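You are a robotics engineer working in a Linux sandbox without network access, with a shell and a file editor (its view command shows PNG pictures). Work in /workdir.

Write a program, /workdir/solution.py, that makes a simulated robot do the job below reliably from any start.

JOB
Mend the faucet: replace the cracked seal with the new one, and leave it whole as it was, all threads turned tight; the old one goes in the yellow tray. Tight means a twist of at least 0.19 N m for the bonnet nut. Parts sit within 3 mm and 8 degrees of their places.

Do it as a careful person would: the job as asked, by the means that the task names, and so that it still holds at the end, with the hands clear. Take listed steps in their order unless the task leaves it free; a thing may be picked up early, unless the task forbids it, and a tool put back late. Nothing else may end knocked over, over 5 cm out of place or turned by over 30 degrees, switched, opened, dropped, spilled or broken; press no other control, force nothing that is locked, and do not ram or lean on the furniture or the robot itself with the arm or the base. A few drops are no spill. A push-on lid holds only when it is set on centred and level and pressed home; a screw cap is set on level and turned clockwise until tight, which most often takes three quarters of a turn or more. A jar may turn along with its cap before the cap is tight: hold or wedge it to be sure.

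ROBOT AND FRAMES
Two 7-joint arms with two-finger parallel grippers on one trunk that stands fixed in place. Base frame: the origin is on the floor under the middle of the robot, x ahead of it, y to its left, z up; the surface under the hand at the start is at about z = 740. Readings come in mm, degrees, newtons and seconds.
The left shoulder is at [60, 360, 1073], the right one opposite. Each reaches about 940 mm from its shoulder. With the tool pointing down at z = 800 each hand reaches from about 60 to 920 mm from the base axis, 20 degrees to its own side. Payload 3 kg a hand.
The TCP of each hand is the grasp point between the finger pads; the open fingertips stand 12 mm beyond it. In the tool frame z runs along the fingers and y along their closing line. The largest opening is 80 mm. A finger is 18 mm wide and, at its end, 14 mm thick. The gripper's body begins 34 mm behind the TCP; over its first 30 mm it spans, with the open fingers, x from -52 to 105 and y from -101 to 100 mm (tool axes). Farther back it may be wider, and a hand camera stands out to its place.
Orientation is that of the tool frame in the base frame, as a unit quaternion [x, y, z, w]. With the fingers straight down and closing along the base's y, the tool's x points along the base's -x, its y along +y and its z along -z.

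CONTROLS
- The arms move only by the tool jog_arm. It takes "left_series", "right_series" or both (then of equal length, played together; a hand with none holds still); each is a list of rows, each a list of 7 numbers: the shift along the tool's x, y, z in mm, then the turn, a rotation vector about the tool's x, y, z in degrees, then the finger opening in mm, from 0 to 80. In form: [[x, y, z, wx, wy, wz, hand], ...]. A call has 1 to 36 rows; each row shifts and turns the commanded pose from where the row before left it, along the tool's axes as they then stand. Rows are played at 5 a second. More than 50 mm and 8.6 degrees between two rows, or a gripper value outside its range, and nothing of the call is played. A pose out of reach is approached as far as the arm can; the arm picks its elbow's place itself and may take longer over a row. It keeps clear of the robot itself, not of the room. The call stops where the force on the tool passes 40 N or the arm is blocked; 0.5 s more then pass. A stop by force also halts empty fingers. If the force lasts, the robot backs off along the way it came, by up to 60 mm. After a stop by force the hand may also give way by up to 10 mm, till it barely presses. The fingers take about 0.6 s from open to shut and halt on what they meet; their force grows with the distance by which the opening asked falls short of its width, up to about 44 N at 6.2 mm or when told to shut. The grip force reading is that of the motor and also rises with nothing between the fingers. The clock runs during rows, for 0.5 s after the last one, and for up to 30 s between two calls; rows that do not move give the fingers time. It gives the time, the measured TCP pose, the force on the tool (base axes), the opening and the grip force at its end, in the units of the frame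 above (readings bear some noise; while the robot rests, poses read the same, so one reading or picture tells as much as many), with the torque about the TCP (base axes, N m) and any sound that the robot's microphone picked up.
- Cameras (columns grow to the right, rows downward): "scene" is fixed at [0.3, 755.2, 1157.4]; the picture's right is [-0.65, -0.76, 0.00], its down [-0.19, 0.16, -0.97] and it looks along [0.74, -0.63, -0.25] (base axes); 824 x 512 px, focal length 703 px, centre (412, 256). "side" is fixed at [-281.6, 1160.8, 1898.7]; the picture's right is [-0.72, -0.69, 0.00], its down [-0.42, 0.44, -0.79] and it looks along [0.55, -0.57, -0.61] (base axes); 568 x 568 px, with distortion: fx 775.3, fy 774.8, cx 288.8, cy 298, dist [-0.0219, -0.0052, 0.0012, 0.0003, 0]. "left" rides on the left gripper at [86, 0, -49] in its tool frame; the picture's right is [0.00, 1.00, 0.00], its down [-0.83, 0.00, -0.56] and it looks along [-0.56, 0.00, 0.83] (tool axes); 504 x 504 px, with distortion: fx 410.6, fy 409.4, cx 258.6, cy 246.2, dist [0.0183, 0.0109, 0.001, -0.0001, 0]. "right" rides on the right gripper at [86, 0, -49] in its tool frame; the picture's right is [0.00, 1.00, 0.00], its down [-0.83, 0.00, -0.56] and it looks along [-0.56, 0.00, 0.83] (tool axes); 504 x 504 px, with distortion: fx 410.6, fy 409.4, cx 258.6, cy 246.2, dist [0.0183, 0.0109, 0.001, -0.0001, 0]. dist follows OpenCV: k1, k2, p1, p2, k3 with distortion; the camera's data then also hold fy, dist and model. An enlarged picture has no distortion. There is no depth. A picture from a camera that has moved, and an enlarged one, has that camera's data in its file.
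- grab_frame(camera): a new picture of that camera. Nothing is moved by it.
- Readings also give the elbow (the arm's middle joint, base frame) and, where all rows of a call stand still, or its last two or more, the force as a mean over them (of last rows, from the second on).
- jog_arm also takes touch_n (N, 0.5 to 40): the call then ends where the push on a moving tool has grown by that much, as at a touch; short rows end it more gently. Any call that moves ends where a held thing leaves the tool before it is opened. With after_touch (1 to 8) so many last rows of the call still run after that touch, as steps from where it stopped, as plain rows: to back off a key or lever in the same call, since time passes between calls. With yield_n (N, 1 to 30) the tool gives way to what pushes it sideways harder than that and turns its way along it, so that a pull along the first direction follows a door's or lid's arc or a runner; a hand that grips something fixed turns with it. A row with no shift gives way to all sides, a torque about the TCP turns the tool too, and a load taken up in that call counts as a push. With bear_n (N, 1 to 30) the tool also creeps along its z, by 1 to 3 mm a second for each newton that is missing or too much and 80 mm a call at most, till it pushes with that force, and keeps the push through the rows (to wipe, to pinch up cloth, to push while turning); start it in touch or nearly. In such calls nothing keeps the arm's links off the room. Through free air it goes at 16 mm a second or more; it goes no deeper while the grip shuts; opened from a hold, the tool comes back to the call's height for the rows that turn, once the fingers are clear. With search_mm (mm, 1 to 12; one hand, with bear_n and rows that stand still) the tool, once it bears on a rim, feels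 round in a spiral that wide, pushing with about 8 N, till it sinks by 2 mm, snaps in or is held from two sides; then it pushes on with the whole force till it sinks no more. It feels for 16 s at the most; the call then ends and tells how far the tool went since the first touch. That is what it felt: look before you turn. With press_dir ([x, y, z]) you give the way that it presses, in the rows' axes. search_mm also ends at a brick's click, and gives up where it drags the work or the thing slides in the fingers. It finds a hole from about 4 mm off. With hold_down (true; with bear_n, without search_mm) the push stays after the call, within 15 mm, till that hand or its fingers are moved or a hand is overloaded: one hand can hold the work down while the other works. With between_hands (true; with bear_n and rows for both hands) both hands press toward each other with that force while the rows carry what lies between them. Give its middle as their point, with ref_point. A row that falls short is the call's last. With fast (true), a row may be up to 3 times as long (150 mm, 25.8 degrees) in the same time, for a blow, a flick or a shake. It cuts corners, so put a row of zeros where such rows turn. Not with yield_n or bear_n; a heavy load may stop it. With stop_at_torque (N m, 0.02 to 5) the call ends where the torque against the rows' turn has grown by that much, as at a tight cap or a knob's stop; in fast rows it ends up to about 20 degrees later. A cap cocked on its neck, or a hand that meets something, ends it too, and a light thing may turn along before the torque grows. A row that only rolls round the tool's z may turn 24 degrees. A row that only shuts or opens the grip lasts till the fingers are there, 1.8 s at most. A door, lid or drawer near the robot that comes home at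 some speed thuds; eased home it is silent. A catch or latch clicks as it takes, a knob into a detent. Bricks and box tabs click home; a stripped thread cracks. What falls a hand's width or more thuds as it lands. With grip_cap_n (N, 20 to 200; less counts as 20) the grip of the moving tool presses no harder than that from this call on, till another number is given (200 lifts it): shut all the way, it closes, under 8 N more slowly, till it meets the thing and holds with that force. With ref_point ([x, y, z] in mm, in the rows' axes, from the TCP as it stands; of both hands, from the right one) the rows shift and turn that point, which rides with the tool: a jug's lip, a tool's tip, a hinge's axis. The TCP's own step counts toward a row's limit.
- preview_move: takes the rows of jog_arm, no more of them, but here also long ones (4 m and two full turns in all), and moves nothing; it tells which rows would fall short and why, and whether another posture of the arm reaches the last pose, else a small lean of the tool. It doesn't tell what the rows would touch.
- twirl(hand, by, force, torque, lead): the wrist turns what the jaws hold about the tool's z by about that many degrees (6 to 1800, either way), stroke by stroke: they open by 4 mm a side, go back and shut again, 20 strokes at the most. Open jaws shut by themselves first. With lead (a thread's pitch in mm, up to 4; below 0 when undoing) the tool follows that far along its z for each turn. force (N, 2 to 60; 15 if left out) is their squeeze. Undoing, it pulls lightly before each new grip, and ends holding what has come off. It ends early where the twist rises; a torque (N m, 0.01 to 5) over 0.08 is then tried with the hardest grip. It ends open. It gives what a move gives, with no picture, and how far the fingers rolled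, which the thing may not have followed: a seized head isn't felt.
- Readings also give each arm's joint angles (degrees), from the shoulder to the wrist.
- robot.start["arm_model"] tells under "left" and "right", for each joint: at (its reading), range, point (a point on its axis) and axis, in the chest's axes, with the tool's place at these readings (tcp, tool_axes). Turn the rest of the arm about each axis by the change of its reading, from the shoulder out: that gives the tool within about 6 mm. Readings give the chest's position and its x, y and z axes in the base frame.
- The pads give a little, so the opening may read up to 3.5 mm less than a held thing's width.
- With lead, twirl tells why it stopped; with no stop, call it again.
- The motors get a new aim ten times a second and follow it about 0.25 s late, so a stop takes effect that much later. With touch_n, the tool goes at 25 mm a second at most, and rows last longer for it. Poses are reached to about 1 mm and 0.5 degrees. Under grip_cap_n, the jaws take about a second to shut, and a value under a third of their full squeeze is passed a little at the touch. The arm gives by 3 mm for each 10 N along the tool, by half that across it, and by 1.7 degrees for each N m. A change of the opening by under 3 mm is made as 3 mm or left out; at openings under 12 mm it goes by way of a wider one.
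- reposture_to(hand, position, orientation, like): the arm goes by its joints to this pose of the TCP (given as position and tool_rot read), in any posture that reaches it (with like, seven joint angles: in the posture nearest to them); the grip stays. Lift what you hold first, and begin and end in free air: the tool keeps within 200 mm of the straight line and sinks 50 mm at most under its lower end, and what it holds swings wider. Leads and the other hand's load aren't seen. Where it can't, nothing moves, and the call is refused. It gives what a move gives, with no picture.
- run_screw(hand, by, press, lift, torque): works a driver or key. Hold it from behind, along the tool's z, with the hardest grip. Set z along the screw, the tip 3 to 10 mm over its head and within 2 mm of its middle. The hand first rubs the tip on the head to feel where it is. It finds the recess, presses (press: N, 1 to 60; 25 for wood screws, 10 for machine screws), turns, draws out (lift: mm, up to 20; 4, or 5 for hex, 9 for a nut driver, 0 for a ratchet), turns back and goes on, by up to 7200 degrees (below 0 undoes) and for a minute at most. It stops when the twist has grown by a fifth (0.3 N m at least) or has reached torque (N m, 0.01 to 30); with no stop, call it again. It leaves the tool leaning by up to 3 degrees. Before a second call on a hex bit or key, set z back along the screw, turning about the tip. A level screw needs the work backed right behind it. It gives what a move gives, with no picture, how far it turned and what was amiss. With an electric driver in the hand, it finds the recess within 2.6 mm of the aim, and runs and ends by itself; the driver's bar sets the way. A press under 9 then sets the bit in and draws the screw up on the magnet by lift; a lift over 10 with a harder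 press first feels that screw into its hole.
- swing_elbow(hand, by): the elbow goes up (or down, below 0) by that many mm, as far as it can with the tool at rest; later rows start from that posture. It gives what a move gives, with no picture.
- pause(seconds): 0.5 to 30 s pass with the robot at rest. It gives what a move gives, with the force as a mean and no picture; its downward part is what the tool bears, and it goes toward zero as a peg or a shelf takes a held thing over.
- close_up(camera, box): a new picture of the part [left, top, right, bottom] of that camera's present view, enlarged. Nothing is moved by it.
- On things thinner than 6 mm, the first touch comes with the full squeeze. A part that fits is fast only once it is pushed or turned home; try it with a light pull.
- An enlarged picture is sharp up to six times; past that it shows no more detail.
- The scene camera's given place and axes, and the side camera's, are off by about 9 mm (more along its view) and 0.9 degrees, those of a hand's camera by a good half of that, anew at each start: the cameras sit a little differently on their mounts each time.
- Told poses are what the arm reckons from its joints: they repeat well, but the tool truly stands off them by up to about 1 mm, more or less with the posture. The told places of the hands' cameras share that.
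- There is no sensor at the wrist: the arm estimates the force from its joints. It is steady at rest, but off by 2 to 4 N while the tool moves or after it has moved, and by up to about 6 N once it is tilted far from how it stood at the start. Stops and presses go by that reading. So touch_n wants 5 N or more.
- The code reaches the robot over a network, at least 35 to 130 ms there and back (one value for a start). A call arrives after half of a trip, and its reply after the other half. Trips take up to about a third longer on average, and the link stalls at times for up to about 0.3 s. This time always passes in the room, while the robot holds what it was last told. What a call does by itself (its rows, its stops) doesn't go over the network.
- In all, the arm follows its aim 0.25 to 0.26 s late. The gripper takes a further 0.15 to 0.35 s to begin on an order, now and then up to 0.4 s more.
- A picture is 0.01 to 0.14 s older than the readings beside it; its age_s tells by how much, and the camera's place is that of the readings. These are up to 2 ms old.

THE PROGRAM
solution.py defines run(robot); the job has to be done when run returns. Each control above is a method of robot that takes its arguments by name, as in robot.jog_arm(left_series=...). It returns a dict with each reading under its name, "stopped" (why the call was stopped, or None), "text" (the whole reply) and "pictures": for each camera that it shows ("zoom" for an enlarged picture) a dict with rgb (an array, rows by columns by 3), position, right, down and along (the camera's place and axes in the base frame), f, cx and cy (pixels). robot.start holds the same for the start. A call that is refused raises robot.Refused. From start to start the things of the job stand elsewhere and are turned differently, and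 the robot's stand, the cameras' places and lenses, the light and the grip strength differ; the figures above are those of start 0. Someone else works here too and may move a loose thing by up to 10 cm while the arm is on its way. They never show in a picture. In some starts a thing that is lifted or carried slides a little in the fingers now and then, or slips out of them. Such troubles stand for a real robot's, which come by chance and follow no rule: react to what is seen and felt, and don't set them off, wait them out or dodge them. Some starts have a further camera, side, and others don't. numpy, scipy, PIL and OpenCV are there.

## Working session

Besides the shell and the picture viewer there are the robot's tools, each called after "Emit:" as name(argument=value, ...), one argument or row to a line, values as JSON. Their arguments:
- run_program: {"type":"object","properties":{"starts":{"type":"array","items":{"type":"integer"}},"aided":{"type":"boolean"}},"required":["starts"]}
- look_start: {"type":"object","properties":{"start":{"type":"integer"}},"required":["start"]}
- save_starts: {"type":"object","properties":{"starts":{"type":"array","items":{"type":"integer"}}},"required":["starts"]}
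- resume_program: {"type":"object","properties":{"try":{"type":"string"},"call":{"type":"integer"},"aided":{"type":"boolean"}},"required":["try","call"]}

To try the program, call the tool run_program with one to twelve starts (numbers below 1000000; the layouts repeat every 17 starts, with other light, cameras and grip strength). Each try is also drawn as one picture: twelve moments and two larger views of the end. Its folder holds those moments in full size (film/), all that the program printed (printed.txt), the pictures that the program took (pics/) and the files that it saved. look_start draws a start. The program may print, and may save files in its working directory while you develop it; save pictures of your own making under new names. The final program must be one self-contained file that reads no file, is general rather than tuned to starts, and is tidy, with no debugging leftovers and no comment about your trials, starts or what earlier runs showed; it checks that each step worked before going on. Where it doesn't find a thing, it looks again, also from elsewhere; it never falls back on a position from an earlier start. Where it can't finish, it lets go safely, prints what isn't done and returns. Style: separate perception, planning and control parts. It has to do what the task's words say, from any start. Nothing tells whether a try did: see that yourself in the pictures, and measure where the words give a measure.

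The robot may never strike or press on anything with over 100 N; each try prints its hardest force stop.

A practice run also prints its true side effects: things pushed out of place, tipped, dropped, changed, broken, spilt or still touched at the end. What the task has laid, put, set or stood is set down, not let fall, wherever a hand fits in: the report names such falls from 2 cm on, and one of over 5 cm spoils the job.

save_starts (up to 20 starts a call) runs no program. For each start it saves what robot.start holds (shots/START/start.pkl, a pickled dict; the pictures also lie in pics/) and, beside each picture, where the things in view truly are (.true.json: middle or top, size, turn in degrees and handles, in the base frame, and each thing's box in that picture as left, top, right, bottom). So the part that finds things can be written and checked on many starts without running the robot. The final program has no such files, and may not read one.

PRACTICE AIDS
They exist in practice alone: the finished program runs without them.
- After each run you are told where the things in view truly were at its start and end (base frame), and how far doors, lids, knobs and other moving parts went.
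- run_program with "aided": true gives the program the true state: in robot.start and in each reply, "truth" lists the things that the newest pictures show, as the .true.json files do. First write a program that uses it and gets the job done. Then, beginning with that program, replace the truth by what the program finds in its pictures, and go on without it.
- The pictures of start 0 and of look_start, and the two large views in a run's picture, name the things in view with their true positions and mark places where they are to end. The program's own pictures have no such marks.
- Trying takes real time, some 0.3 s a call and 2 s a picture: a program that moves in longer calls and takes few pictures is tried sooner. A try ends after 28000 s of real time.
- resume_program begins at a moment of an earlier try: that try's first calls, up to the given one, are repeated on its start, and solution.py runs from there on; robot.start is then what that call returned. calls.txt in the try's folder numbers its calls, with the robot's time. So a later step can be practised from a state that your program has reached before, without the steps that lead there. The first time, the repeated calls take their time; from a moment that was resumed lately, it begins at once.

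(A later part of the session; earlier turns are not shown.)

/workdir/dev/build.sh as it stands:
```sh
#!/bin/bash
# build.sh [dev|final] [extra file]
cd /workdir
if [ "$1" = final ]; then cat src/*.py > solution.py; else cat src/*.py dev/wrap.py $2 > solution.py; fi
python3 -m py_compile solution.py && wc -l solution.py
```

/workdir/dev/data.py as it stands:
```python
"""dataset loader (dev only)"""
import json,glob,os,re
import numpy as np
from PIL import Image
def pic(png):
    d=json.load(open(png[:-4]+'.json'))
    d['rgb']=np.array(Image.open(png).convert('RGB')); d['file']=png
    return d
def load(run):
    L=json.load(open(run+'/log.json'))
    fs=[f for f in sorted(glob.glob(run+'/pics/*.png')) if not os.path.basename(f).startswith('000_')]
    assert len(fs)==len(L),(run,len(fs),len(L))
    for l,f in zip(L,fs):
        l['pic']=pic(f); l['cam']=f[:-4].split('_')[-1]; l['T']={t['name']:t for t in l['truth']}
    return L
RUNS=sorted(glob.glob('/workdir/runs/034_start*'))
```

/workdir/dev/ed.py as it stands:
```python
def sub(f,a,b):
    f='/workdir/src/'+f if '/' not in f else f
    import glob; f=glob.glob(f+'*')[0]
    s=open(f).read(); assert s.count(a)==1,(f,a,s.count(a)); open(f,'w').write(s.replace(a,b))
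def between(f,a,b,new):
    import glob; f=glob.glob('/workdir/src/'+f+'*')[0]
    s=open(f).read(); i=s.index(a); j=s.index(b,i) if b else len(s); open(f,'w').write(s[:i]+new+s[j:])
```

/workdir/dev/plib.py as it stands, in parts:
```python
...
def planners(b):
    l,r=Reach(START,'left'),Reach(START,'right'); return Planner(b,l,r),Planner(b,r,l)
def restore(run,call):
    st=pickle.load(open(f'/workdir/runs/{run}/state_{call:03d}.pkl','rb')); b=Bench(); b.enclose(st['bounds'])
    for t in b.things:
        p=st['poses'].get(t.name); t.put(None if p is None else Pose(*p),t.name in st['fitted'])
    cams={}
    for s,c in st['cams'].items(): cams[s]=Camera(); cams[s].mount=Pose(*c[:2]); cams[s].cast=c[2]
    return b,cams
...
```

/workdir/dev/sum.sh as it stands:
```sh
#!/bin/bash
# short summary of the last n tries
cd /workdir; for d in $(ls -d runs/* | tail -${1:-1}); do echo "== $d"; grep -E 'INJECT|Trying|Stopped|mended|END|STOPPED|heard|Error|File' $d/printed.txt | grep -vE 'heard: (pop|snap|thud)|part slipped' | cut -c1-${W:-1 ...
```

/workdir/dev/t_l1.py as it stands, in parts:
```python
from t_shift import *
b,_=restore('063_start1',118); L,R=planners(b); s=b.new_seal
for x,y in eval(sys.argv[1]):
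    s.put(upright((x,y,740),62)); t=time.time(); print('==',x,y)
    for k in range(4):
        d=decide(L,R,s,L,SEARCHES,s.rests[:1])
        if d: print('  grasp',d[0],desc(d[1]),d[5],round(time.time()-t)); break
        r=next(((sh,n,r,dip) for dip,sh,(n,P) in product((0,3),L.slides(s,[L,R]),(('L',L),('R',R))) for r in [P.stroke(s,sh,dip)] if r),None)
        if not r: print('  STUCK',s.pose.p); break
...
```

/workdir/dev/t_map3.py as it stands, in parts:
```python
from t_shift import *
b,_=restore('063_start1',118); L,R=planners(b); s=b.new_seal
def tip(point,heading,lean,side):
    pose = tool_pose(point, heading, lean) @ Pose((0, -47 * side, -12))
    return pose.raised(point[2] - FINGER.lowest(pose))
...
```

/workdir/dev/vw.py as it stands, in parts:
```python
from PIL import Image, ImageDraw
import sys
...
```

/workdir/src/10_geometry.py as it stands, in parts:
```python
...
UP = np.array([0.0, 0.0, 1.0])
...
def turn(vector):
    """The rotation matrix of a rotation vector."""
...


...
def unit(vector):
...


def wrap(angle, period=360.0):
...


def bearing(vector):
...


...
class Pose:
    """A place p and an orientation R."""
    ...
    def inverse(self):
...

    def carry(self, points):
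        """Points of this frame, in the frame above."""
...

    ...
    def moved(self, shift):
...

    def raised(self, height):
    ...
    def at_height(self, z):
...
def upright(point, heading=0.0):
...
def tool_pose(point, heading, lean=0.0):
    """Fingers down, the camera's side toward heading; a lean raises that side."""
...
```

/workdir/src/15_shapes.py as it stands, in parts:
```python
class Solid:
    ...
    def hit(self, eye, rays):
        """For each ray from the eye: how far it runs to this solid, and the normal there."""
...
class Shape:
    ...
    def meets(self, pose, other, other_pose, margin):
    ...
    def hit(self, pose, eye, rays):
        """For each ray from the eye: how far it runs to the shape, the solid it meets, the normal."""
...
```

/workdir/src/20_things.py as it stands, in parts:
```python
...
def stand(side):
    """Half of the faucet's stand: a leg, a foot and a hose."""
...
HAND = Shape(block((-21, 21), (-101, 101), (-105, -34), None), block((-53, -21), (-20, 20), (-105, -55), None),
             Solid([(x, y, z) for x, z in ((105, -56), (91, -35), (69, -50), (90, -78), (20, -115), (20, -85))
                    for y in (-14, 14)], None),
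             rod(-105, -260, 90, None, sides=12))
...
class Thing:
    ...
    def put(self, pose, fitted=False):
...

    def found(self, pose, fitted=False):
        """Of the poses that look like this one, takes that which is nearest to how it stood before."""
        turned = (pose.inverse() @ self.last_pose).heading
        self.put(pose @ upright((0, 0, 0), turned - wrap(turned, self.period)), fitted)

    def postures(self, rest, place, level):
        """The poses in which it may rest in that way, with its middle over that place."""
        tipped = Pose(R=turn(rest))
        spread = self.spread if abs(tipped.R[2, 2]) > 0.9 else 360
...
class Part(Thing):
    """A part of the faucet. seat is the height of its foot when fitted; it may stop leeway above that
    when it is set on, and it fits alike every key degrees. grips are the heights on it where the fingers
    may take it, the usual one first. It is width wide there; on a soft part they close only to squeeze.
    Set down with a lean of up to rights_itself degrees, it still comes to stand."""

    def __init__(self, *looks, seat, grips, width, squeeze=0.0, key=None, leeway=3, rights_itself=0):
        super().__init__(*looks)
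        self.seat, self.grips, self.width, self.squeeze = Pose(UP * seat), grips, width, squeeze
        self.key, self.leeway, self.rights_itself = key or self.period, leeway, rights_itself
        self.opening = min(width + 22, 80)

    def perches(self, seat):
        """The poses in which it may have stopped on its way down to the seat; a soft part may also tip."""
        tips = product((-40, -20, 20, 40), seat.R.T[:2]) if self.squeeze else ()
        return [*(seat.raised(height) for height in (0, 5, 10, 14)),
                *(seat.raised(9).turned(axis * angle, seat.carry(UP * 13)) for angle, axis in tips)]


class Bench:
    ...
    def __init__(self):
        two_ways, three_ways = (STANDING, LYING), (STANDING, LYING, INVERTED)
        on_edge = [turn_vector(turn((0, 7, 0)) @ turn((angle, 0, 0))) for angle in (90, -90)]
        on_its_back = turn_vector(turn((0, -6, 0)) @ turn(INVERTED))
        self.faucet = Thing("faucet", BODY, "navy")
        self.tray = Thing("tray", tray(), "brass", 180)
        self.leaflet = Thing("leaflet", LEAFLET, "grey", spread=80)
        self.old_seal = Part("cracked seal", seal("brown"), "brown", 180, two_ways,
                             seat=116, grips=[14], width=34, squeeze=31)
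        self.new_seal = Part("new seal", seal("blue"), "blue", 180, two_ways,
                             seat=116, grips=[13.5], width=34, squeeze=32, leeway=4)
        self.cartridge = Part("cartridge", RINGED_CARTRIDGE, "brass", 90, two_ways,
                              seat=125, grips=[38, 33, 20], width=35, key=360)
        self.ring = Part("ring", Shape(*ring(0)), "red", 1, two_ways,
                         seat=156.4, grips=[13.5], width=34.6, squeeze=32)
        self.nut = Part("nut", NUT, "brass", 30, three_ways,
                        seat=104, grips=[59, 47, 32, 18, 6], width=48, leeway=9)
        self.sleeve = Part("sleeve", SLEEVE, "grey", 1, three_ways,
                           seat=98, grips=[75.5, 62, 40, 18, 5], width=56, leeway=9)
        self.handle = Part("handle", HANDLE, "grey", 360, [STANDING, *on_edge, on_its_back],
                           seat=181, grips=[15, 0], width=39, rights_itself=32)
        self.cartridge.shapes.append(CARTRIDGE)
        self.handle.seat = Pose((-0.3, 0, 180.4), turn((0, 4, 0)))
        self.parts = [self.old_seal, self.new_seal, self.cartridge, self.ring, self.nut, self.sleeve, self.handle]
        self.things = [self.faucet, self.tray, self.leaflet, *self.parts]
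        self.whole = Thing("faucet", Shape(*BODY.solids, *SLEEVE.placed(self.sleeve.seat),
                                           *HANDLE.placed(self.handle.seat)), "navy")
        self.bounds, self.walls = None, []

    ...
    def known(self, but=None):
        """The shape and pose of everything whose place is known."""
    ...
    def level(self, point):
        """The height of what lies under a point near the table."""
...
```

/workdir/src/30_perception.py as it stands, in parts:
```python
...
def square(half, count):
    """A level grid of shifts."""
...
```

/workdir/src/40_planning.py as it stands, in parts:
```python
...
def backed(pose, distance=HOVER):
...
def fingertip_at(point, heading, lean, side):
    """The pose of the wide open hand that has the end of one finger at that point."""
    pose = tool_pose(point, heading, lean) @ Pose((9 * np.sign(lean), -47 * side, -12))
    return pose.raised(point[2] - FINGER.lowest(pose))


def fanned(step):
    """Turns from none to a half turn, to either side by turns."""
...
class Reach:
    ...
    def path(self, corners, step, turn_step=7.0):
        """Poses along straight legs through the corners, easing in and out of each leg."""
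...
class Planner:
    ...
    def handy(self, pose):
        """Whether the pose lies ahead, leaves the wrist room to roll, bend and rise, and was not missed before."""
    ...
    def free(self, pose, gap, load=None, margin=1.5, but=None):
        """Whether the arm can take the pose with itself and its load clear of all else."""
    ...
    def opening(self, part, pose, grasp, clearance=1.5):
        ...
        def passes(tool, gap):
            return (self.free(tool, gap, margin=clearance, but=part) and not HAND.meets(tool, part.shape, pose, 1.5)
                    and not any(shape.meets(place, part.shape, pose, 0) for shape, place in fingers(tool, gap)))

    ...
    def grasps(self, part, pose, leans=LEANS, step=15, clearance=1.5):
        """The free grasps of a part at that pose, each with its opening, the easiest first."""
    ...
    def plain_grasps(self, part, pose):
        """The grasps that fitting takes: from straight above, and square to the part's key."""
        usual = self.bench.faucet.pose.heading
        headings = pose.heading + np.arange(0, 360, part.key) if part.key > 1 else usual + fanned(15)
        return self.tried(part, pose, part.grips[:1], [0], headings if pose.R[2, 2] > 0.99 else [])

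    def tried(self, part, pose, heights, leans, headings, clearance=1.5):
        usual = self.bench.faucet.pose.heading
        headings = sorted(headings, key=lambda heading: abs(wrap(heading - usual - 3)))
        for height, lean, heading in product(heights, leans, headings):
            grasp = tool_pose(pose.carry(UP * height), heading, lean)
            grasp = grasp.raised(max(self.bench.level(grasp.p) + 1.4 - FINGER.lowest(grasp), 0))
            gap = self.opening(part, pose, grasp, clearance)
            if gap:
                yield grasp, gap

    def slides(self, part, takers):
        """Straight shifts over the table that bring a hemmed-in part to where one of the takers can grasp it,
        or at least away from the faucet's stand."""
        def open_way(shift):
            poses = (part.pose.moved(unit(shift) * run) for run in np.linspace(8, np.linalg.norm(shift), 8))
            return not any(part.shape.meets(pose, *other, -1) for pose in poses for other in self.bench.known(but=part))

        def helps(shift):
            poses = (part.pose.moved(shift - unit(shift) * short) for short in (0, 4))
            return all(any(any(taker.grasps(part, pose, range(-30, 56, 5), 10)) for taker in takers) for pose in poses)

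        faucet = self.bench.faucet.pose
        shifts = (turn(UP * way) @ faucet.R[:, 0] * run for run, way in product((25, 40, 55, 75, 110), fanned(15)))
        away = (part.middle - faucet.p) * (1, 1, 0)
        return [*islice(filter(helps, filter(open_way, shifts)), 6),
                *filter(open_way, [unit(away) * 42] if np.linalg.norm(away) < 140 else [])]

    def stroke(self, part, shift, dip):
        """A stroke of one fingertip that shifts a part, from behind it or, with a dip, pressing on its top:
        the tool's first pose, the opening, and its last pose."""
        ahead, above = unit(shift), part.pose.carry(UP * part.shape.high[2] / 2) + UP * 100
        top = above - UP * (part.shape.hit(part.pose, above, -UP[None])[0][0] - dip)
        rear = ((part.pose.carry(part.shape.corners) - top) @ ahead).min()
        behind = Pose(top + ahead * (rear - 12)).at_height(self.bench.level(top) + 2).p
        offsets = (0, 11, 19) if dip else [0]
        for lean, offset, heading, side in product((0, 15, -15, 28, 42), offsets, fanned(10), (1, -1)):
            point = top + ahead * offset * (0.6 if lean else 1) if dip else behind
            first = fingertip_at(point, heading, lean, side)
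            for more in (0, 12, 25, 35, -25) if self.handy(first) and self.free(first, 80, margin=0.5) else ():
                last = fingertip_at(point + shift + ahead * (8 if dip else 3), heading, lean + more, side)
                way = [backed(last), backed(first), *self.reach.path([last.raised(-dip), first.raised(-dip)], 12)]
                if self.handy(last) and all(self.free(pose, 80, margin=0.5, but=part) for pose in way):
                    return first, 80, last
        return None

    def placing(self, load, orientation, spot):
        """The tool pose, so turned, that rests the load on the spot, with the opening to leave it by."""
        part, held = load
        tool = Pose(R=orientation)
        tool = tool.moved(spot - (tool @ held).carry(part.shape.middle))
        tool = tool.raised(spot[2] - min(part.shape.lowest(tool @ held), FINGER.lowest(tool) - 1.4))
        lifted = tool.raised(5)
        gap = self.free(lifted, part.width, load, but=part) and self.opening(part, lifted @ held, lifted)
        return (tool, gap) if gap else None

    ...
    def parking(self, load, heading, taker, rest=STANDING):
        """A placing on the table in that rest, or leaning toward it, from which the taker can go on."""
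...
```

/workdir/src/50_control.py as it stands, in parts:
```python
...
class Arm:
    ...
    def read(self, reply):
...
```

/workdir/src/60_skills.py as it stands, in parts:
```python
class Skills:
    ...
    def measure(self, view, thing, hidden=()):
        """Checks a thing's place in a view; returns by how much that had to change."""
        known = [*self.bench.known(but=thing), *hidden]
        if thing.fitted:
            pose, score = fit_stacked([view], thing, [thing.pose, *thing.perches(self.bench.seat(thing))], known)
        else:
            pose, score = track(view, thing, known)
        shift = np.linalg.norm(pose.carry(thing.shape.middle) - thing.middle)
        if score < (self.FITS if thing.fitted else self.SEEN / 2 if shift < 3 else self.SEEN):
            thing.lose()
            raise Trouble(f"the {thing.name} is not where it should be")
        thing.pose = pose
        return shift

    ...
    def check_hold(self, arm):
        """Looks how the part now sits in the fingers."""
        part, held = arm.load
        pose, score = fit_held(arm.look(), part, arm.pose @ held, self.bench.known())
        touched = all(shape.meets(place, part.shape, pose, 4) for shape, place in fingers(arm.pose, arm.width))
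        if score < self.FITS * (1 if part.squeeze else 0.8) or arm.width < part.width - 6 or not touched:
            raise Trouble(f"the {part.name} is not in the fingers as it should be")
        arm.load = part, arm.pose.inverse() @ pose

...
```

```bash
cd /workdir/dev; cat ed.py; python3 - <<'EOF'
p='../src/40_planning.py'
s=open(p).read()
a=s.index('    def slides(self, part, takers):'); b=s.index('    def placing(self, load')
new='''    def slides(self, part, takers):
        """Straight shifts over the table that bring a hemmed-in part to where one of the takers can grasp it,
        those first that also do so if they end a little off; lastly, one away from the faucet's stand."""
        def open_way(shift):
            poses = (part.pose.moved(unit(shift) * run) for run in np.linspace(8, np.linalg.norm(shift), 8))
            return not any(part.shape.meets(pose, *other, -1) for pose in poses for other in self.bench.known(but=part))

        def helps(shift):
            return any(any(taker.grasps(part, part.pose.moved(shift), range(-30, 56, 5), 10)) for taker in takers)

        faucet = self.bench.faucet.pose
        shifts = (turn(UP * way) @ faucet.R[:, 0] * run for run, way in product((15, 27, 40, 55, 75, 110), fanned(15)))
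        helpful = islice(filter(helps, filter(open_way, shifts)), 12)
        away = (part.middle - faucet.p) * (1, 1, 0)
        return [*sorted(helpful, key=lambda shift: -sum(map(helps, shift + square(4, 2)))),
                *filter(open_way, [unit(away) * 40] if np.linalg.norm(away) < 120 else [])]

    def pushes(self, part, shift):
        """First and last tool poses for pushing a part from behind, with a finger's side square to the way."""
        ahead = unit(shift)
        rear = ((part.pose.carry(part.shape.corners) - part.middle) @ ahead).min()
        point = Pose(part.middle + ahead * (rear - 12)).at_height(self.bench.level(part.middle) + 2).p
        for askew, lean, quarter, side in product((0, 10, -10), (0, 15, -15, 25, -25, 33, 42), fanned(90), (1, -1)):
            heading = bearing(ahead) + quarter + askew
            yield (fingertip_at(point, heading, lean, side),
                   (fingertip_at(point + shift + 3 * ahead, heading, lean + more, side)
                    for more in (0, 12, 25, 35, -12, -25)))

    def drags(self, part, shift):
        """First and last tool poses for dragging a part with a fingertip that presses on its top."""
        ahead, above = unit(shift), part.pose.carry(UP * part.shape.high[2] / 2) + UP * 100
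        top = above - UP * (part.shape.hit(part.pose, above, -UP[None])[0][0] - 3)
        for lean, offset, heading, side in product((0, 15, -15, 28), (0, 11, 19), fanned(10), (1, -1)):
            low_edge = turn(UP * heading)[:, 0] * -8 * np.sign(lean)
            first = fingertip_at(top + ahead * offset * (0.6 if lean else 1) - low_edge, heading, lean, side)
            yield first, [first.moved(shift + 8 * ahead)]

    def stroke(self, part, shift, dip):
        """A free push or, with a dip, a free drag: the tool's first pose, the opening, and its last pose."""
        for first, lasts in (self.drags if dip else self.pushes)(part, shift):
            for last in lasts if self.handy(first) and self.free(first, 80, margin=0.5) else ():
                way = [backed(last), backed(first), *self.reach.path([last.raised(-dip), first.raised(-dip)], 12)]
                if self.handy(last) and all(self.free(pose, 80, margin=0.5, but=part) for pose in way):
                    return first, 80, last
        return None

'''
s=s[:a]+new+s[b:]
s=s.replace("Pose((9 * np.sign(lean), -47 * side, -12))","Pose((0, -47 * side, -12))")
open(p,'w').write(s)
EOF
cat ../src/*.py | awk 'length>120'
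(timeout 570 python3 t_l1.py "[(757,20),(757,18),(775,21),(800,22),(800,16)]" > /tmp/m1.txt &  timeout 570 python3 t_l1.py "[(790,19),(812,20),(822,23),(830,19),(845,22)]" > /tmp/m2.txt; wait); cat /tmp/m1.txt /tmp/m2.txt
```

```text
def sub(f,a,b):
    f='/workdir/src/'+f if '/' not in f else f
    import glob; f=glob.glob(f+'*')[0]
    s=open(f).read(); assert s.count(a)==1,(f,a,s.count(a)); open(f,'w').write(s.replace(a,b))
def between(f,a,b,new):
    import glob; f=glob.glob('/workdir/src/'+f+'*')[0]
    s=open(f).read(); i=s.index(a); j=s.index(b,i) if b else len(s); open(f,'w').write(s[:i]+new+s[j:])
== 757 20
   [40.   0.3  0. ] R [728.3 -27.2 754. ] h-180 l0 [771.3 -26.9 754. ] h-180 l0 0 9
   [ 38.7 -10.3   0. ] L [756.9 -17.7 754. ] h-15 l0 [796.  -28.1 755.6] h-15 l12 0 38
  grasp R [835.6  10.  756.2] h60 l45 1.5 38
== 757 18
   [75.   0.1  0. ] R [728. -29. 754.] h0 l0 [803.5 -28.9 755.6] h0 l12 0 13
  grasp R [832.   18.1 756.2] h75 l45 1.5 13
== 775 21
   [75.   0.1  0. ] R [746. -26. 754.] h0 l0 [817.1 -25.9 757. ] h0 l35 0 22
  grasp R [850.   21.1 755.9] h60 l52 1.5 22
== 800 22
   [ 34.7 -20.    0. ] R [788.5 -23.8 766.1] h-20 l15 [830.1 -47.8 766.1] h-20 l15 3 41
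  grasp R [834.7   2.  756.2] h75 l45 1.5 42
== 800 16
   [26.1 -7.   0. ] L [752.2 -19.1 754. ] h-25 l0 [778.9 -25.8 755.6] h-25 l12 0 37
  grasp R [826.1   9.  756.4] h75 l35 1.5 38
== 790 19
   [ 53.1 -14.2   0. ] R [749.9 -18.9 754. ] h-15 l0 [803.5 -33.2 755.6] h-15 l12 0 26
  grasp R [843.1   4.8 756.3] h65 l43 1.5 29
== 812 20
   [26.1 -7.   0. ] L [776.8 -19.1 755.9] h-5 l15 [805.8 -26.8 755.9] h-5 l15 0 51
  grasp R [838.1  13.  756.3] h70 l43 1.5 54
== 822 23
   [26.1 -7.   0. ] R [786.8 -16.1 755.9] h-5 l15 [813.5 -23.6 756.8] h-5 l27 0 61
  grasp R [848.1  16.  756.1] h65 l49 1.5 65
== 830 19
  grasp R [830.   19.  756.2] h75 l45 1.5 1
== 845 22
   [ 10.6 -10.6   0. ] L [785.9  69.4 754. ] h-125 l0 [797.2  54.7 755.6] h-125 l-12 0 66
  grasp R [855.6  11.4 755.9] h60 l52 1.5 67
```

```bash
cd /workdir/dev; python3 - <<'EOF'
from ed import *
between('40','    def slides(self, part, takers):','    def pushes(self','''    def slides(self, part, takers):
        """Short shifts over the table that bring a hemmed-in part toward where one of the takers can grasp it:
        first those that may end a little off, then one away from the faucet's stand, then the others."""
        def open_way(shift):
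            poses = (part.pose.moved(unit(shift) * run) for run in np.linspace(8, np.linalg.norm(shift), 8))
            return not any(part.shape.meets(pose, *other, -1) for pose in poses for other in self.bench.known(but=part))

        def helps(shift):
            return any(any(taker.grasps(part, part.pose.moved(shift), range(-30, 56, 5), 10)) for taker in takers)

        faucet = self.bench.faucet.pose
        shifts = (turn(UP * way) @ faucet.R[:, 0] * run for run, way in product((15, 27, 40, 55, 75, 110), fanned(15)))
        ranked = [(sum(map(helps, shift + square(4, 2))), shift)
                  for shift in islice(filter(helps, filter(open_way, shifts)), 12)]
        away = (part.middle - faucet.p) * (1, 1, 0)
        if np.linalg.norm(away) < 137 and open_way(unit(away) * 145 - away):
            ranked.append((2.5, unit(away) * 145 - away))
        return [unit(shift) * min(np.linalg.norm(shift), 42) for _, shift in sorted(ranked, key=lambda item: -item[0])]

''')
EOF
cat ../src/*.py | awk 'length>120'
(timeout 570 python3 t_l1.py "[(757,20),(757,18),(775,21),(800,22),(800,24),(806,23)]" > /tmp/m1.txt &  timeout 570 python3 t_l1.py "[(790,22),(815,22),(815,25),(815,16),(830,24),(838,24)]" > /tmp/m2.txt; wait); cat /tmp/m1.txt /tmp/m2.txt
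```

```text
== 757 20
   [42.   0.3  0. ] R [728.3 -27.2 754. ] h-180 l0 [773.3 -26.9 754. ] h-180 l0 0 10
   [ 38.7 -10.3   0. ] R [758.9 -17.6 754. ] h-15 l0 [798.  -28.1 755.6] h-15 l12 0 41
  grasp R [837.6  10.  756.3] h70 l43 1.5 44
== 757 18
   [42.  -0.7  0. ] R [727.2 -28.5 754. ] h179 l0 [772.2 -29.2 754. ] h179 l0 0 14
   [ 38.7 -10.3   0. ] L [751.2 -17.8 754. ] h-25 l0 [790.4 -27.8 755.6] h-25 l12 0 45
  grasp R [837.6   7.  756.2] h60 l45 1.5 46
== 775 21
   [40.   0.6  0. ] L [746.7 -26.4 754. ] h1 l0 [787.2 -25.8 755.6] h1 l12 0 21
   [26.1 -7.   0. ] R [771.9 -15.5 755.9] h-15 l15 [798.6 -22.6 756.8] h-15 l27 0 74
  grasp R [841.1  14.7 756.2] h70 l46 1.5 77
== 800 22
   [15.   0.3  0. ] L [768.8 -25.6 755.9] h1 l15 [786.8 -25.3 755.9] h1 l15 0 36
   [26.1 -7.   0. ] R [771.9 -14.8 755.9] h-15 l15 [798.6 -22.  756.8] h-15 l27 0 96
  grasp R [841.1  15.3 756.2] h65 l46 1.5 99
== 800 24
   [14.9  0.5  0. ] L [769.5 -24.1 755.9] h2 l15 [787.5 -23.5 755.9] h2 l15 0 40
   [26.1 -7.   0. ] R [779.8 -14.6 755.9] h-5 l15 [806.4 -22.1 756.8] h-5 l27 0 96
  grasp R [841.   17.6 756.2] h65 l46 1.5 99
== 806 23
   [ 38.7 -10.3   0. ] R [773.9 -16.4 754. ] h-5 l0 [810.4 -27.  756.7] h-5 l25 0 36
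  grasp R [844.7  12.7 756.2] h65 l46 1.5 39
== 790 22
   [25.   0.5  0. ] L [758.9 -25.7 755.9] h1 l15 [786.9 -25.1 755.9] h1 l15 0 25
   [26.1 -7.   0. ] R [771.9 -14.6 755.9] h-15 l15 [798.6 -21.7 756.8] h-15 l27 0 79
  grasp R [841.1  15.6 756.2] h65 l46 1.5 82
== 815 22
   [26.1 -7.   0. ] R [771.9 -15.1 755.9] h-15 l15 [798.6 -22.3 756.8] h-15 l27 0 53
  grasp R [841.1  15.  756.2] h70 l46 1.5 56
== 815 25
   [ 21.  -36.3   0. ] R [817.4 -32.  766.1] h-10 l15 [842.4 -75.3 766.1] h-10 l15 3 65
  grasp R [836.  -11.3 756.2] h60 l45 1.5 65
== 815 16
   [27.  0.  0.] L [774.8 -29.8 755.9] h-10 l15 [804.8 -29.8 755.9] h-10 l15 0 53
  grasp R [842.   16.  756.2] h65 l46 1.5 56
== 830 24
   [ -3.9 -14.5   0. ] L [793.5  69.  755.9] h-115 l-15 [788.9  51.6 755.9] h-115 l-15 0 60
  grasp R [826.1   9.5 756.4] h75 l35 1.5 61
== 838 24
   [ -3.9 -14.5   0. ] L [803.4  51.6 766.1] h-130 l-15 [797.5  29.4 766.1] h-130 l-15 3 63
  grasp R [834.1   9.5 756.2] h75 l45 1.5 63
```

```bash
cd /workdir/dev; python3 - <<'EOF'
from ed import *
sub('20','''    def found(self, pose, fitted=False):
        """Of the poses that look like this one, takes that which is nearest to how it stood before."""
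        turned = (pose.inverse() @ self.last_pose).heading
        self.put(pose @ upright((0, 0, 0), turned - wrap(turned, self.period)), fitted)
''','''    def found(self, pose, fitted=False):
        self.put(self.alike(pose, self.last_pose), fitted)

    def alike(self, pose, before):
        """Of the poses that look like this one, that which is nearest to how it stood before."""
        turned = (pose.inverse() @ before).heading
        return pose @ upright((0, 0, 0), turned - wrap(turned, self.period))
''')
sub('20','''    when it is set on, and it fits alike every key degrees. grips are the heights on it where the fingers
    may take it, the usual one first. It is width wide there; on a soft part they close only to squeeze.
    Set down with a lean of up to rights_itself degrees, it still comes to stand."""''','''    when it is set on, and may go back turned by steps of key degrees. grips are the heights on it where the
    fingers may take it, the usual one first. It is width wide there; on a soft part they close only to squeeze.
    Set down with a lean of up to rights_itself degrees, it still comes to stand."""''')
sub('20','seat=98, grips=[75.5, 62, 40, 18, 5], width=56, leeway=9)','seat=98, grips=[75.5, 62, 40, 18, 5], width=56, key=72, leeway=9)')
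sub('40','if part.key > 1 else usual','if part.period > 1 else usual')
sub('60','''        thing.pose = pose
        return shift''','''        thing.pose = thing.alike(pose, thing.pose)
        return shift''')
sub('60','arm.load = part, arm.pose.inverse() @ pose','arm.load = part, part.alike(arm.pose.inverse() @ pose, held)')
EOF
cd ..; python3 vw.py v/a.png 2 0.62 runs/065_start36/film.png runs/065_start39/film.png; sed -n 1,400p runs/065_start36/calls.txt | awk '{print $1,$2,$4}' | tr '\n' ';' | cut -c1-3500
```

```text
1 1.8 jog_arm;2 2.5 reposture_to;3 4.5 jog_arm;4 4.5 grab_frame;5 5.5 jog_arm;6 6.3 reposture_to;7 7.1 jog_arm;8 7.1 grab_frame;9 9.8 jog_arm;10 9.9 grab_frame;11 18.1 jog_arm;12 18.2 grab_frame;13 21.1 jog_arm;14 21.2 grab_frame;15 24.1 jog_arm;16 24.2 grab_frame;17 27.1 jog_arm;18 27.2 grab_frame;19 29.7 jog_arm;20 29.8 grab_frame;21 42.7 jog_arm;22 44.2 reposture_to;23 48.6 jog_arm;24 48.6 grab_frame;25 52.1 jog_arm;26 52.2 grab_frame;27 55.6 jog_arm;28 55.6 grab_frame;29 84.6 jog_arm;30 86.2 reposture_to;31 90.1 jog_arm;32 90.1 grab_frame;33 91.4 jog_arm;34 93.7 jog_arm;35 95.6 jog_arm;36 98.1 jog_arm;37 98.1 grab_frame;38 99.3 jog_arm;39 103.8 jog_arm;40 103.8 grab_frame;41 105.4 jog_arm;42 107.8 jog_arm;43 108.5 jog_arm;44 109.8 jog_arm;45 111.4 jog_arm;46 111.4 grab_frame;47 115.4 jog_arm;48 115.4 grab_frame;49 116.7 jog_arm;50 118.8 jog_arm;51 120.7 jog_arm;52 123.2 jog_arm;53 123.2 grab_frame;54 125.7 jog_arm;55 130.1 jog_arm;56 130.1 grab_frame;57 131.7 jog_arm;58 133.9 jog_arm;59 135.5 jog_arm;60 136.8 jog_arm;61 138.4 jog_arm;62 138.4 grab_frame;63 142.5 jog_arm;64 142.6 grab_frame;65 144.4 jog_arm;66 146.6 jog_arm;67 209.5 twirl;68 212.4 jog_arm;69 279.2 twirl;70 282.1 jog_arm;71 303.1 twirl;72 304.9 jog_arm;73 307.5 jog_arm;74 307.5 grab_frame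;75 310.0 jog_arm;76 314.3 jog_arm;77 314.4 grab_frame;78 316.0 jog_arm;79 318.2 jog_arm;80 319.0 jog_arm;81 320.3 jog_arm;82 322.0 jog_arm;83 322.0 grab_frame;84 326.1 jog_arm;85 326.1 grab_frame;86 327.6 jog_arm;87 329.9 jog_arm;88 332.0 jog_arm;89 334.7 jog_arm;90 334.7 grab_frame;91 341.5 jog_arm;92 341.5 grab_frame;93 345.6 jog_arm;94 348.7 jog_arm;95 349.5 jog_arm;96 350.8 jog_arm;97 352.3 jog_arm;98 354.8 jog_arm;99 354.8 grab_frame;100 360.2 jog_arm;101 360.2 grab_frame;102 363.2 jog_arm;103 363.2 grab_frame;104 373.5 jog_arm;105 373.5 grab_frame;106 375.5 jog_arm;107 377.9 jog_arm;108 379.2 jog_arm;109 381.7 jog_arm;110 381.8 grab_frame;111 382.8 jog_arm;112 386.7 jog_arm;113 386.7 grab_frame;114 388.4 jog_arm;115 388.4 grab_frame;116 389.8 jog_arm;117 392.2 jog_arm;118 392.9 jog_arm;119 394.2 jog_arm;120 395.8 jog_arm;121 395.8 grab_frame;122 402.1 jog_arm;123 402.1 grab_frame;124 407.3 jog_arm;125 407.4 grab_frame;126 408.9 jog_arm;127 408.9 grab_frame;128 410.7 jog_arm;129 412.8 jog_arm;130 414.2 jog_arm;131 416.7 jog_arm;132 416.7 grab_frame;133 420.3 jog_arm;134 420.4 grab_frame;135 421.7 jog_arm;136 423.1 jog_arm;137 424.7 jog_arm;138 426.1 jog_arm;139 426.1 grab_frame;140 427.7 jog_arm;141 427.7 grab_frame;142 432.0 jog_arm;143 434.9 jog_arm;144 435.6 jog_arm;145 436.9 jog_arm;146 438.5 jog_arm;147 441.2 jog_arm;148 441.3 grab_frame;149 448.7 jog_arm;150 448.7 grab_frame;151 451.6 jog_arm;152 451.7 grab_frame;153 464.6 jog_arm;154 464.7 grab_frame;155 466.2 jog_arm;156 466.3 grab_frame;157 467.9 jog_arm;158 470.0 jog_arm;159 471.3 jog_arm;160 473.9 jog_arm;161 473.9 grab_frame;162 478.1 jog_arm;163 478.1 grab_frame;164 479.5 jog_arm;165 480.7 jog_arm;166 483.0 jog_arm;167 483.8 jog_arm;168 484.9 jog_arm;169 486.4 jog_arm;170 487.2 jog_arm;171 487.3 grab_frame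;172 490.9 jog_arm;173 490.9 grab_frame;174 492.2 jog_arm;175 492.2 grab_frame;176 493.5 jog_arm;177 495.7 jog_arm;178 497.5 jog_arm;179 500.0 jog_arm;180 500.1 grab_frame;181 503.9 jog_arm;182 504.0 grab_frame;183 505.5 jog_arm;184 506.6 jog_arm;185 508.8 jog_arm;186 509.5 jog_arm;187 510.8 jog_arm;188 512.5 jog_arm;189 513.3 jog_arm;190 513.3 grab_frame;191 514.7 jog_arm;192 514.7 grab_frame;193 517.6 jog_arm;194
```

View /workdir/v/a.png

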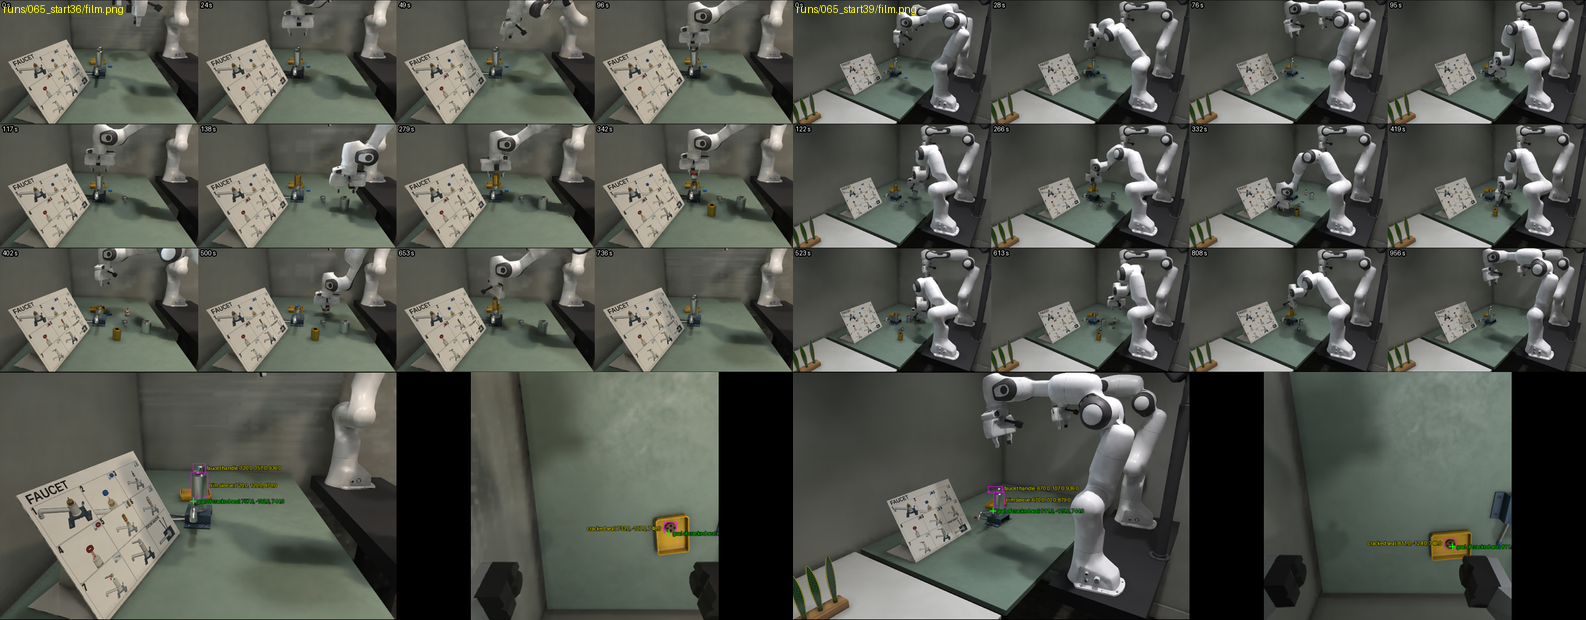

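```bash
cd /workdir; ls runs/065_start36/pics | grep png | tr '\n' ' '; 
```

```text
000_left.png 000_right.png 000_scene.png 000_side.png 004_right.png 009_left.png 011_left.png 014_left.png 016_left.png 019_left.png 021_left.png 024_left.png 030_right.png 032_right.png 035_right.png 041_left.png 047_left.png 051_left.png 058_left.png 060_left.png 067_left.png 071_left.png 078_left.png 080_left.png 094_left.png 097_left.png 104_left.png 106_left.png 111_left.png 114_left.png 121_left.png 124_left.png 126_left.png 128_left.png 134_left.png 137_left.png 139_left.png 145_left.png 148_left.png 150_left.png 152_left.png 157_left.png 159_left.png 165_left.png 167_left.png 174_left.png 177_left.png 179_left.png 181_left.png 183_left.png 189_left.png 191_left.png 199_left.png 201_left.png 203_left.png 209_left.png 211_left.png 219_left.png 221_left.png 223_left.png 225_left.png 231_left.png 233_left.png 246_left.png 248_left.png 250_left.png 255_left.png 257_left.png 269_left.png 271_left.png 273_left.png 278_left.png 280_left.png 289_left.png 291_left.png 
```

```bash
cd /workdir; P=runs/065_start36/pics; python3 vw.py v/a.png 4 0.8 $P/106_left.png $P/111_left.png $P/114_left.png $P/121_left.png $P/157_left.png $P/159_left.png $P/165_left.png $P/167_left.png
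```

```text
(no output)
```

View /workdir/v/a.png

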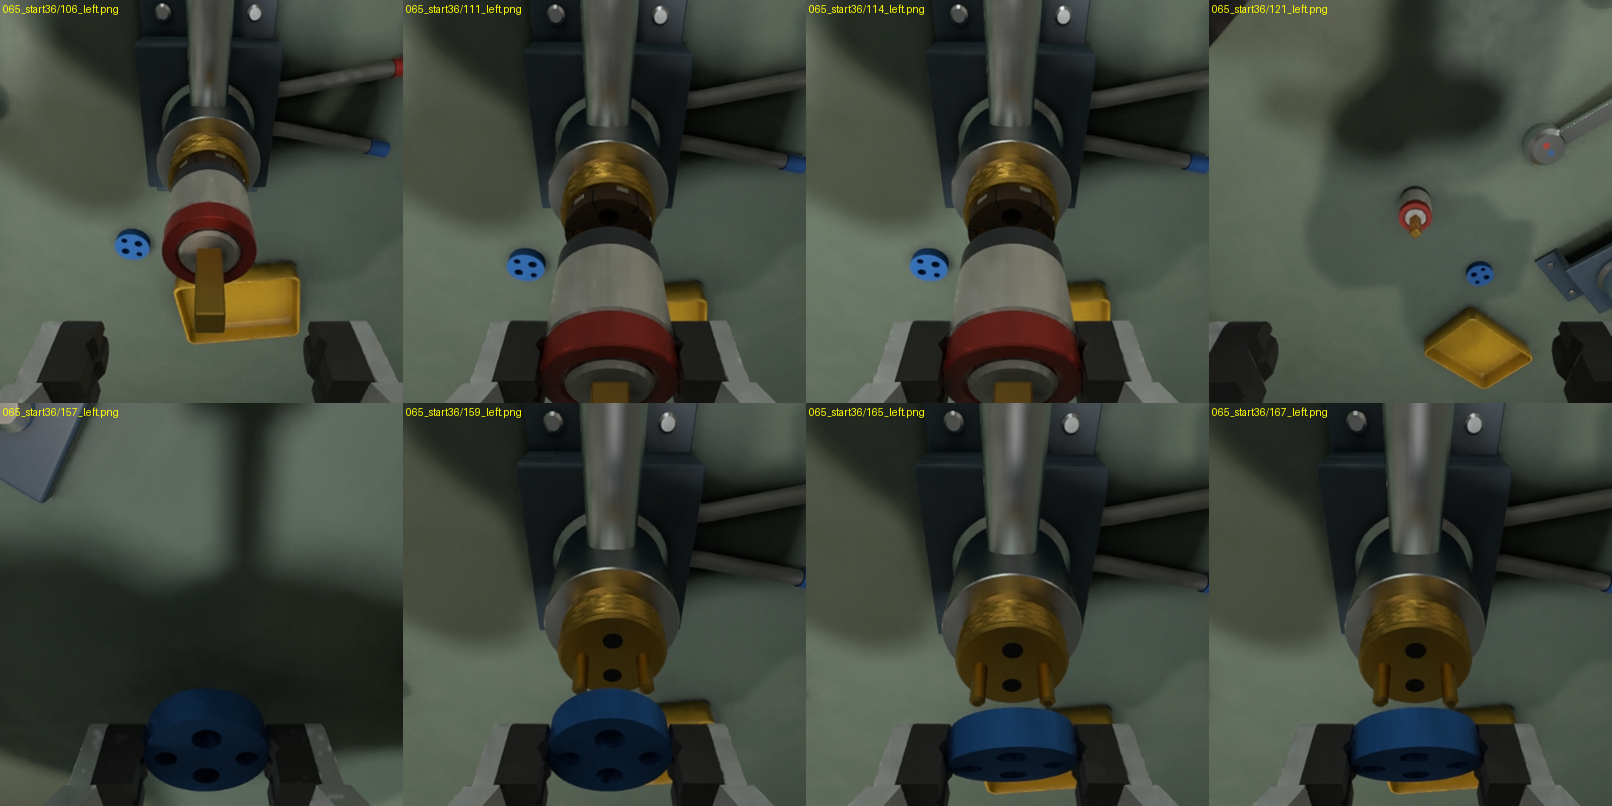

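```bash
cd /workdir/dev; cat > t_park.py <<'EOF'
from plib import *
b,_=restore('063_start1',83); L,R=planners(b); c=b.cartridge; c.put(None)
for dz in (0,1,1.4,1.7,2.5,4):
    held=tool_pose(UP*(38-dz),0).inverse(); t=time.time()
    print(dz,bool(L.parking((c,held),90,L)),round(time.time()-t,1))
EOF
python3 t_park.py; python3 - <<'EOF'
from ed import *
sub('40','''            return (self.free(tool, gap, margin=clearance, but=part) and not HAND.meets(tool, part.shape, pose, 1.5)
''','''            return (self.free(tool, gap, margin=clearance, but=part)
''')
sub('40','''            if gap:
                yield grasp, gap''','''            if gap and not HAND.meets(grasp, part.shape, pose, 1.5):
                yield grasp, gap''')
EOF
python3 t_park.py
```

```text
0 True 0.0
1 True 0.0
1.4 True 0.0
1.7 False 1.2
2.5 False 1.2
4 False 1.2
0 True 0.0
1 True 0.0
1.4 True 0.0
1.7 True 0.0
2.5 True 0.0
4 True 0.0
```

```bash
cd /workdir; dev/build.sh dev
```

```text
1859 solution.py
```

Emit:
run_program(
  starts=[35,18,1018,1035],
  aided=true,
)

```text
start 35: the program ran to its end; ended at 1045 s after 322 calls; force stops 0; side effects: none; picture: runs/066_start35/film.png
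truly, at the start (base frame, mm): new seal middle [757.0, 20.0, 745.0], turned 62.0 degrees; faucet handle middle [670.0, 57.0, 936.0], turned -90.0 degrees; trim sleeve middle [670.0, 20.0, 879.0], turned -90.0 degrees; scrap top [599.0, -276.0, 744.0], turned 130.0 degrees; yellow tray middle [599.0, -276.0, 752.0], turned 130.0 degrees; faucet leaflet middle [906.0, 277.0, 873.0], turned -95.0 degrees
truly, at the end (base frame, mm): new seal middle [670.0, 20.0, 860.0], turned 89.0 degrees; faucet handle middle [670.0, 57.0, 936.0], turned -89.0 degrees; trim sleeve middle [670.0, 20.0, 879.0], turned -90.0 degrees; cracked seal middle [581.0, -256.0, 748.0], turned 150.0 degrees; scrap top [599.0, -276.0, 744.0], turned 130.0 degrees

start 18: the program ran to its end; ended at 1890 s after 709 calls; force stops 0; side effects: none; picture: runs/066_start18/film.png
truly, at the start (base frame, mm): new seal middle [757.0, 20.0, 745.0], turned 62.0 degrees; faucet handle middle [670.0, 57.0, 936.0], turned -90.0 degrees; trim sleeve middle [670.0, 20.0, 879.0], turned -90.0 degrees; scrap top [599.0, -276.0, 744.0], turned 130.0 degrees; yellow tray middle [599.0, -276.0, 752.0], turned 130.0 degrees; faucet leaflet middle [906.0, 277.0, 873.0], turned -95.0 degrees
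truly, at the end (base frame, mm): new seal middle [799.0, 25.0, 744.0], turned 69.0 degrees; faucet cartridge middle [510.0, -79.0, 774.0], turned -90.0 degrees; pressure ring middle [510.0, -80.0, 775.0], turned -90.0 degrees; faucet handle middle [780.0, 50.0, 758.0], turned 114.0 degrees; bonnet nut middle [540.0, 219.0, 773.0], turned -9.0 degrees; trim sleeve middle [509.0, 71.0, 780.0], turned -90.0 degrees; cracked seal middle [584.0, -258.0, 748.0], turned 151.0 degrees; scrap top [599.0, -277.0, 744.0], turned 130.0 degrees

start 1018: the program ran to its end; ended at 735 s after 254 calls; force stops 0; side effects: none; picture: runs/066_start1018/film.png
truly, at the start (base frame, mm): new seal middle [583.0, 228.0, 744.0], turned -148.0 degrees; faucet handle middle [670.0, 157.0, 936.0], turned -90.0 degrees; trim sleeve middle [670.0, 120.0, 879.0], turned -90.0 degrees; scrap top [849.0, -57.0, 744.0], turned -87.0 degrees; yellow tray middle [849.0, -57.0, 752.0], turned -87.0 degrees
truly, at the end (base frame, mm): new seal middle [670.0, 120.0, 860.0], turned 90.0 degrees; faucet handle middle [670.0, 156.0, 936.0], turned -90.0 degrees; trim sleeve middle [670.0, 120.0, 879.0], turned -89.0 degrees; cracked seal middle [834.0, -58.0, 748.0], turned 20.0 degrees; scrap top [847.0, -57.0, 744.0], turned -87.0 degrees

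start 1035: the program ran to its end; ended at 764 s after 275 calls; force stops 0; side effects: none; picture: runs/066_start1035/film.png
truly, at the start (base frame, mm): new seal middle [583.0, 227.0, 744.0], turned -148.0 degrees; faucet handle middle [670.0, 157.0, 936.0], turned -90.0 degrees; trim sleeve middle [670.0, 120.0, 879.0], turned -90.0 degrees; scrap top [849.0, -57.0, 744.0], turned -87.0 degrees; yellow tray middle [849.0, -57.0, 752.0], turned -87.0 degrees
truly, at the end (base frame, mm): new seal middle [670.0, 120.0, 860.0], turned 89.0 degrees; faucet handle middle [669.0, 157.0, 936.0], turned -88.0 degrees; trim sleeve middle [670.0, 120.0, 879.0], turned -92.0 degrees; cracked seal middle [835.0, -57.0, 748.0], turned 19.0 degrees; scrap top [848.0, -58.0, 744.0], turned -87.0 degrees
```

```bash
cd /workdir; H=14 W=130 dev/sum.sh 4; awk '/STEP put_on new seal/,/STEP put_on cartridge/' runs/066_start35/printed.txt | cut -c1-150 | head -50
```

```text
== runs/066_start1018
      1 Trying again: the nut is not where it should be
      1 The faucet is mended.
      1 END calls 254 t735 cpu79 elbow-364.1
== runs/066_start1035
      1 Trying again: the new seal is not in the fingers as it should be
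      1 The faucet is mended.
      1 END calls 275 t764 cpu86 elbow-365.1
== runs/066_start18
      1    STOPPED 39 stopped in row 1 (left hand): the held thing left the tool; the comman
      1 Trying again: neither hand can get at the new seal
      3 Trying again: the new seal is not where it should be
      1    STOPPED 442 stopped in row 2 (left hand): the arm was blocked; the commanded pose is now the measured one
      3 Trying again: the new seal is not where it should be
      1 Trying again: the new seal offers no steady grasp
      1 Trying again: the new seal is not where it should be
      1 Stopped: the new seal is not where it should be. Not done: put on the new seal, put on the cartridge, put on the ring, put on the 
      1 END calls 709 t1890 cpu521 elbow-402.1
== runs/066_start35
      1    STOPPED 289 stopped in row 8 (left hand): the held thing left the tool; the comman
      1 The faucet is mended.
      1 END calls 322 t1045 cpu226 elbow-401.0
STEP put_on new seal c118 t375 cpu48
  120 trk new seal s0.73 (756.9 19.7 741.5) h62 t0.1 E(-0.1 -0.3 1.1)
  122 trk new seal s0.72 (756.8 19.9 741.6) h62 t0.1 E(-0.2 -0.1 1.2)
  124 feel l (-0.6 -0.7 34.3)>(0.5 -0.5 0.4) h10 l0 w79.7
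  137 trk new seal s0.58 (797.3 24.7 741.6) h73 t0.1 E(-0.7 -0.3 2.2)
  139 trk new seal s0.64 (798.0 24.4 741.2) h74 t0.1 E(-0.0 -0.6 1.8)
  141 trk new seal s0.64 (797.9 24.2 741.0) h74 t0.2 E(-0.1 -0.8 1.6)
  143 feel l (-8.1 -0.6 34.1)>(0.4 -0.4 -0.6) h2 l15 w79.7
  150 trk new seal s0.51 (814.3 25.5 741.0) h73 t0.2 E(-0.7 0.5 1.6)
  154 trk new seal s0.65 (814.2 24.9 740.7) h73 t0.2 E(-0.8 -0.1 1.3)
  156 trk new seal s0.65 (814.1 25.1 740.6) h73 t0.2 E(-0.9 0.1 1.2)
  158 feel r (-9.2 1.6 34.1)>(0.1 -0.2 -0.3) h350 l15 w79.9
  159 feel r (0.1 -0.2 9.7)>(0.3 0.2 6.1) h350 l15 w79.9 touch
  173 trk new seal s0.55 (822.9 14.0 740.6) h75 t0.2 E(-1.1 0.0 1.2)
  177 trk new seal s0.63 (822.6 13.5 739.9) h75 t0.2 E(-1.4 -0.5 0.5)
  179 trk new seal s0.62 (823.1 14.3 739.9) h75 t0.3 E(-0.9 0.3 0.5)
  181 feel r (-6.1 -14.0 31.2)>(-0.8 0.1 -0.3) h245 l26 w44.9
  183 feel r (0.3 0.5 -16.0)>(-0.1 0.5 0.2) h245 l26 w32.9
  184 held new seal s0.88 (823.1 15.0 756.1) h75 t0.3 E(0.1 1.0 -0.3) mv(-0.7 0.3 -0.3)
  186 held new seal s0.88 (419.3 -210.1 765.1) h120 t0.4 E(-0.7 -0.1 -0.3) mv(-0.3 -0.1 0.2)
  188 feel r (0.6 0.0 15.7)>(0.5 -0.1 3.7) h290 l26 w33.0 touch
  192 trk new seal s0.81 (420.0 -211.2 739.9) h119 t0.1 E(-1.0 -0.2 0.5)
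  196 trk new seal s0.83 (420.6 -210.7 740.1) h120 t0.0 E(-0.4 0.3 0.7)
  198 trk new seal s0.84 (420.7 -210.5 740.2) h120 t0.0 E(-0.3 0.5 0.8)
  200 feel l (0.3 0.2 35.5)>(0.0 -0.2 -0.5) h120 l0 w55.7
  202 feel l (0.0 -0.3 -15.1)>(-0.4 0.1 -0.0) h120 l0 w33.0
  203 held new seal s0.80 (420.1 -210.3 755.7) h119 t0.5 E(-0.8 0.7 0.3) mv(-0.2 -0.1 -1.0)
  206 held new seal s0.73 (669.2 21.6 884.9) h90 t0.3 E(0.2 0.5 0.5) mv(0.2 -0.0 0.2)
  209 feel l (-0.4 -0.5 24.1)>(0.1 0.0 3.2) h90 l1 w33.7 touch
  214 stk new seal s0.92 (669.1 20.0 855.8) h90 t0.3 E(0.1 -0.0 0.4) off(0.2 0.5 -0.2)
STEP put_on cartridge c214 t754 cpu201
```

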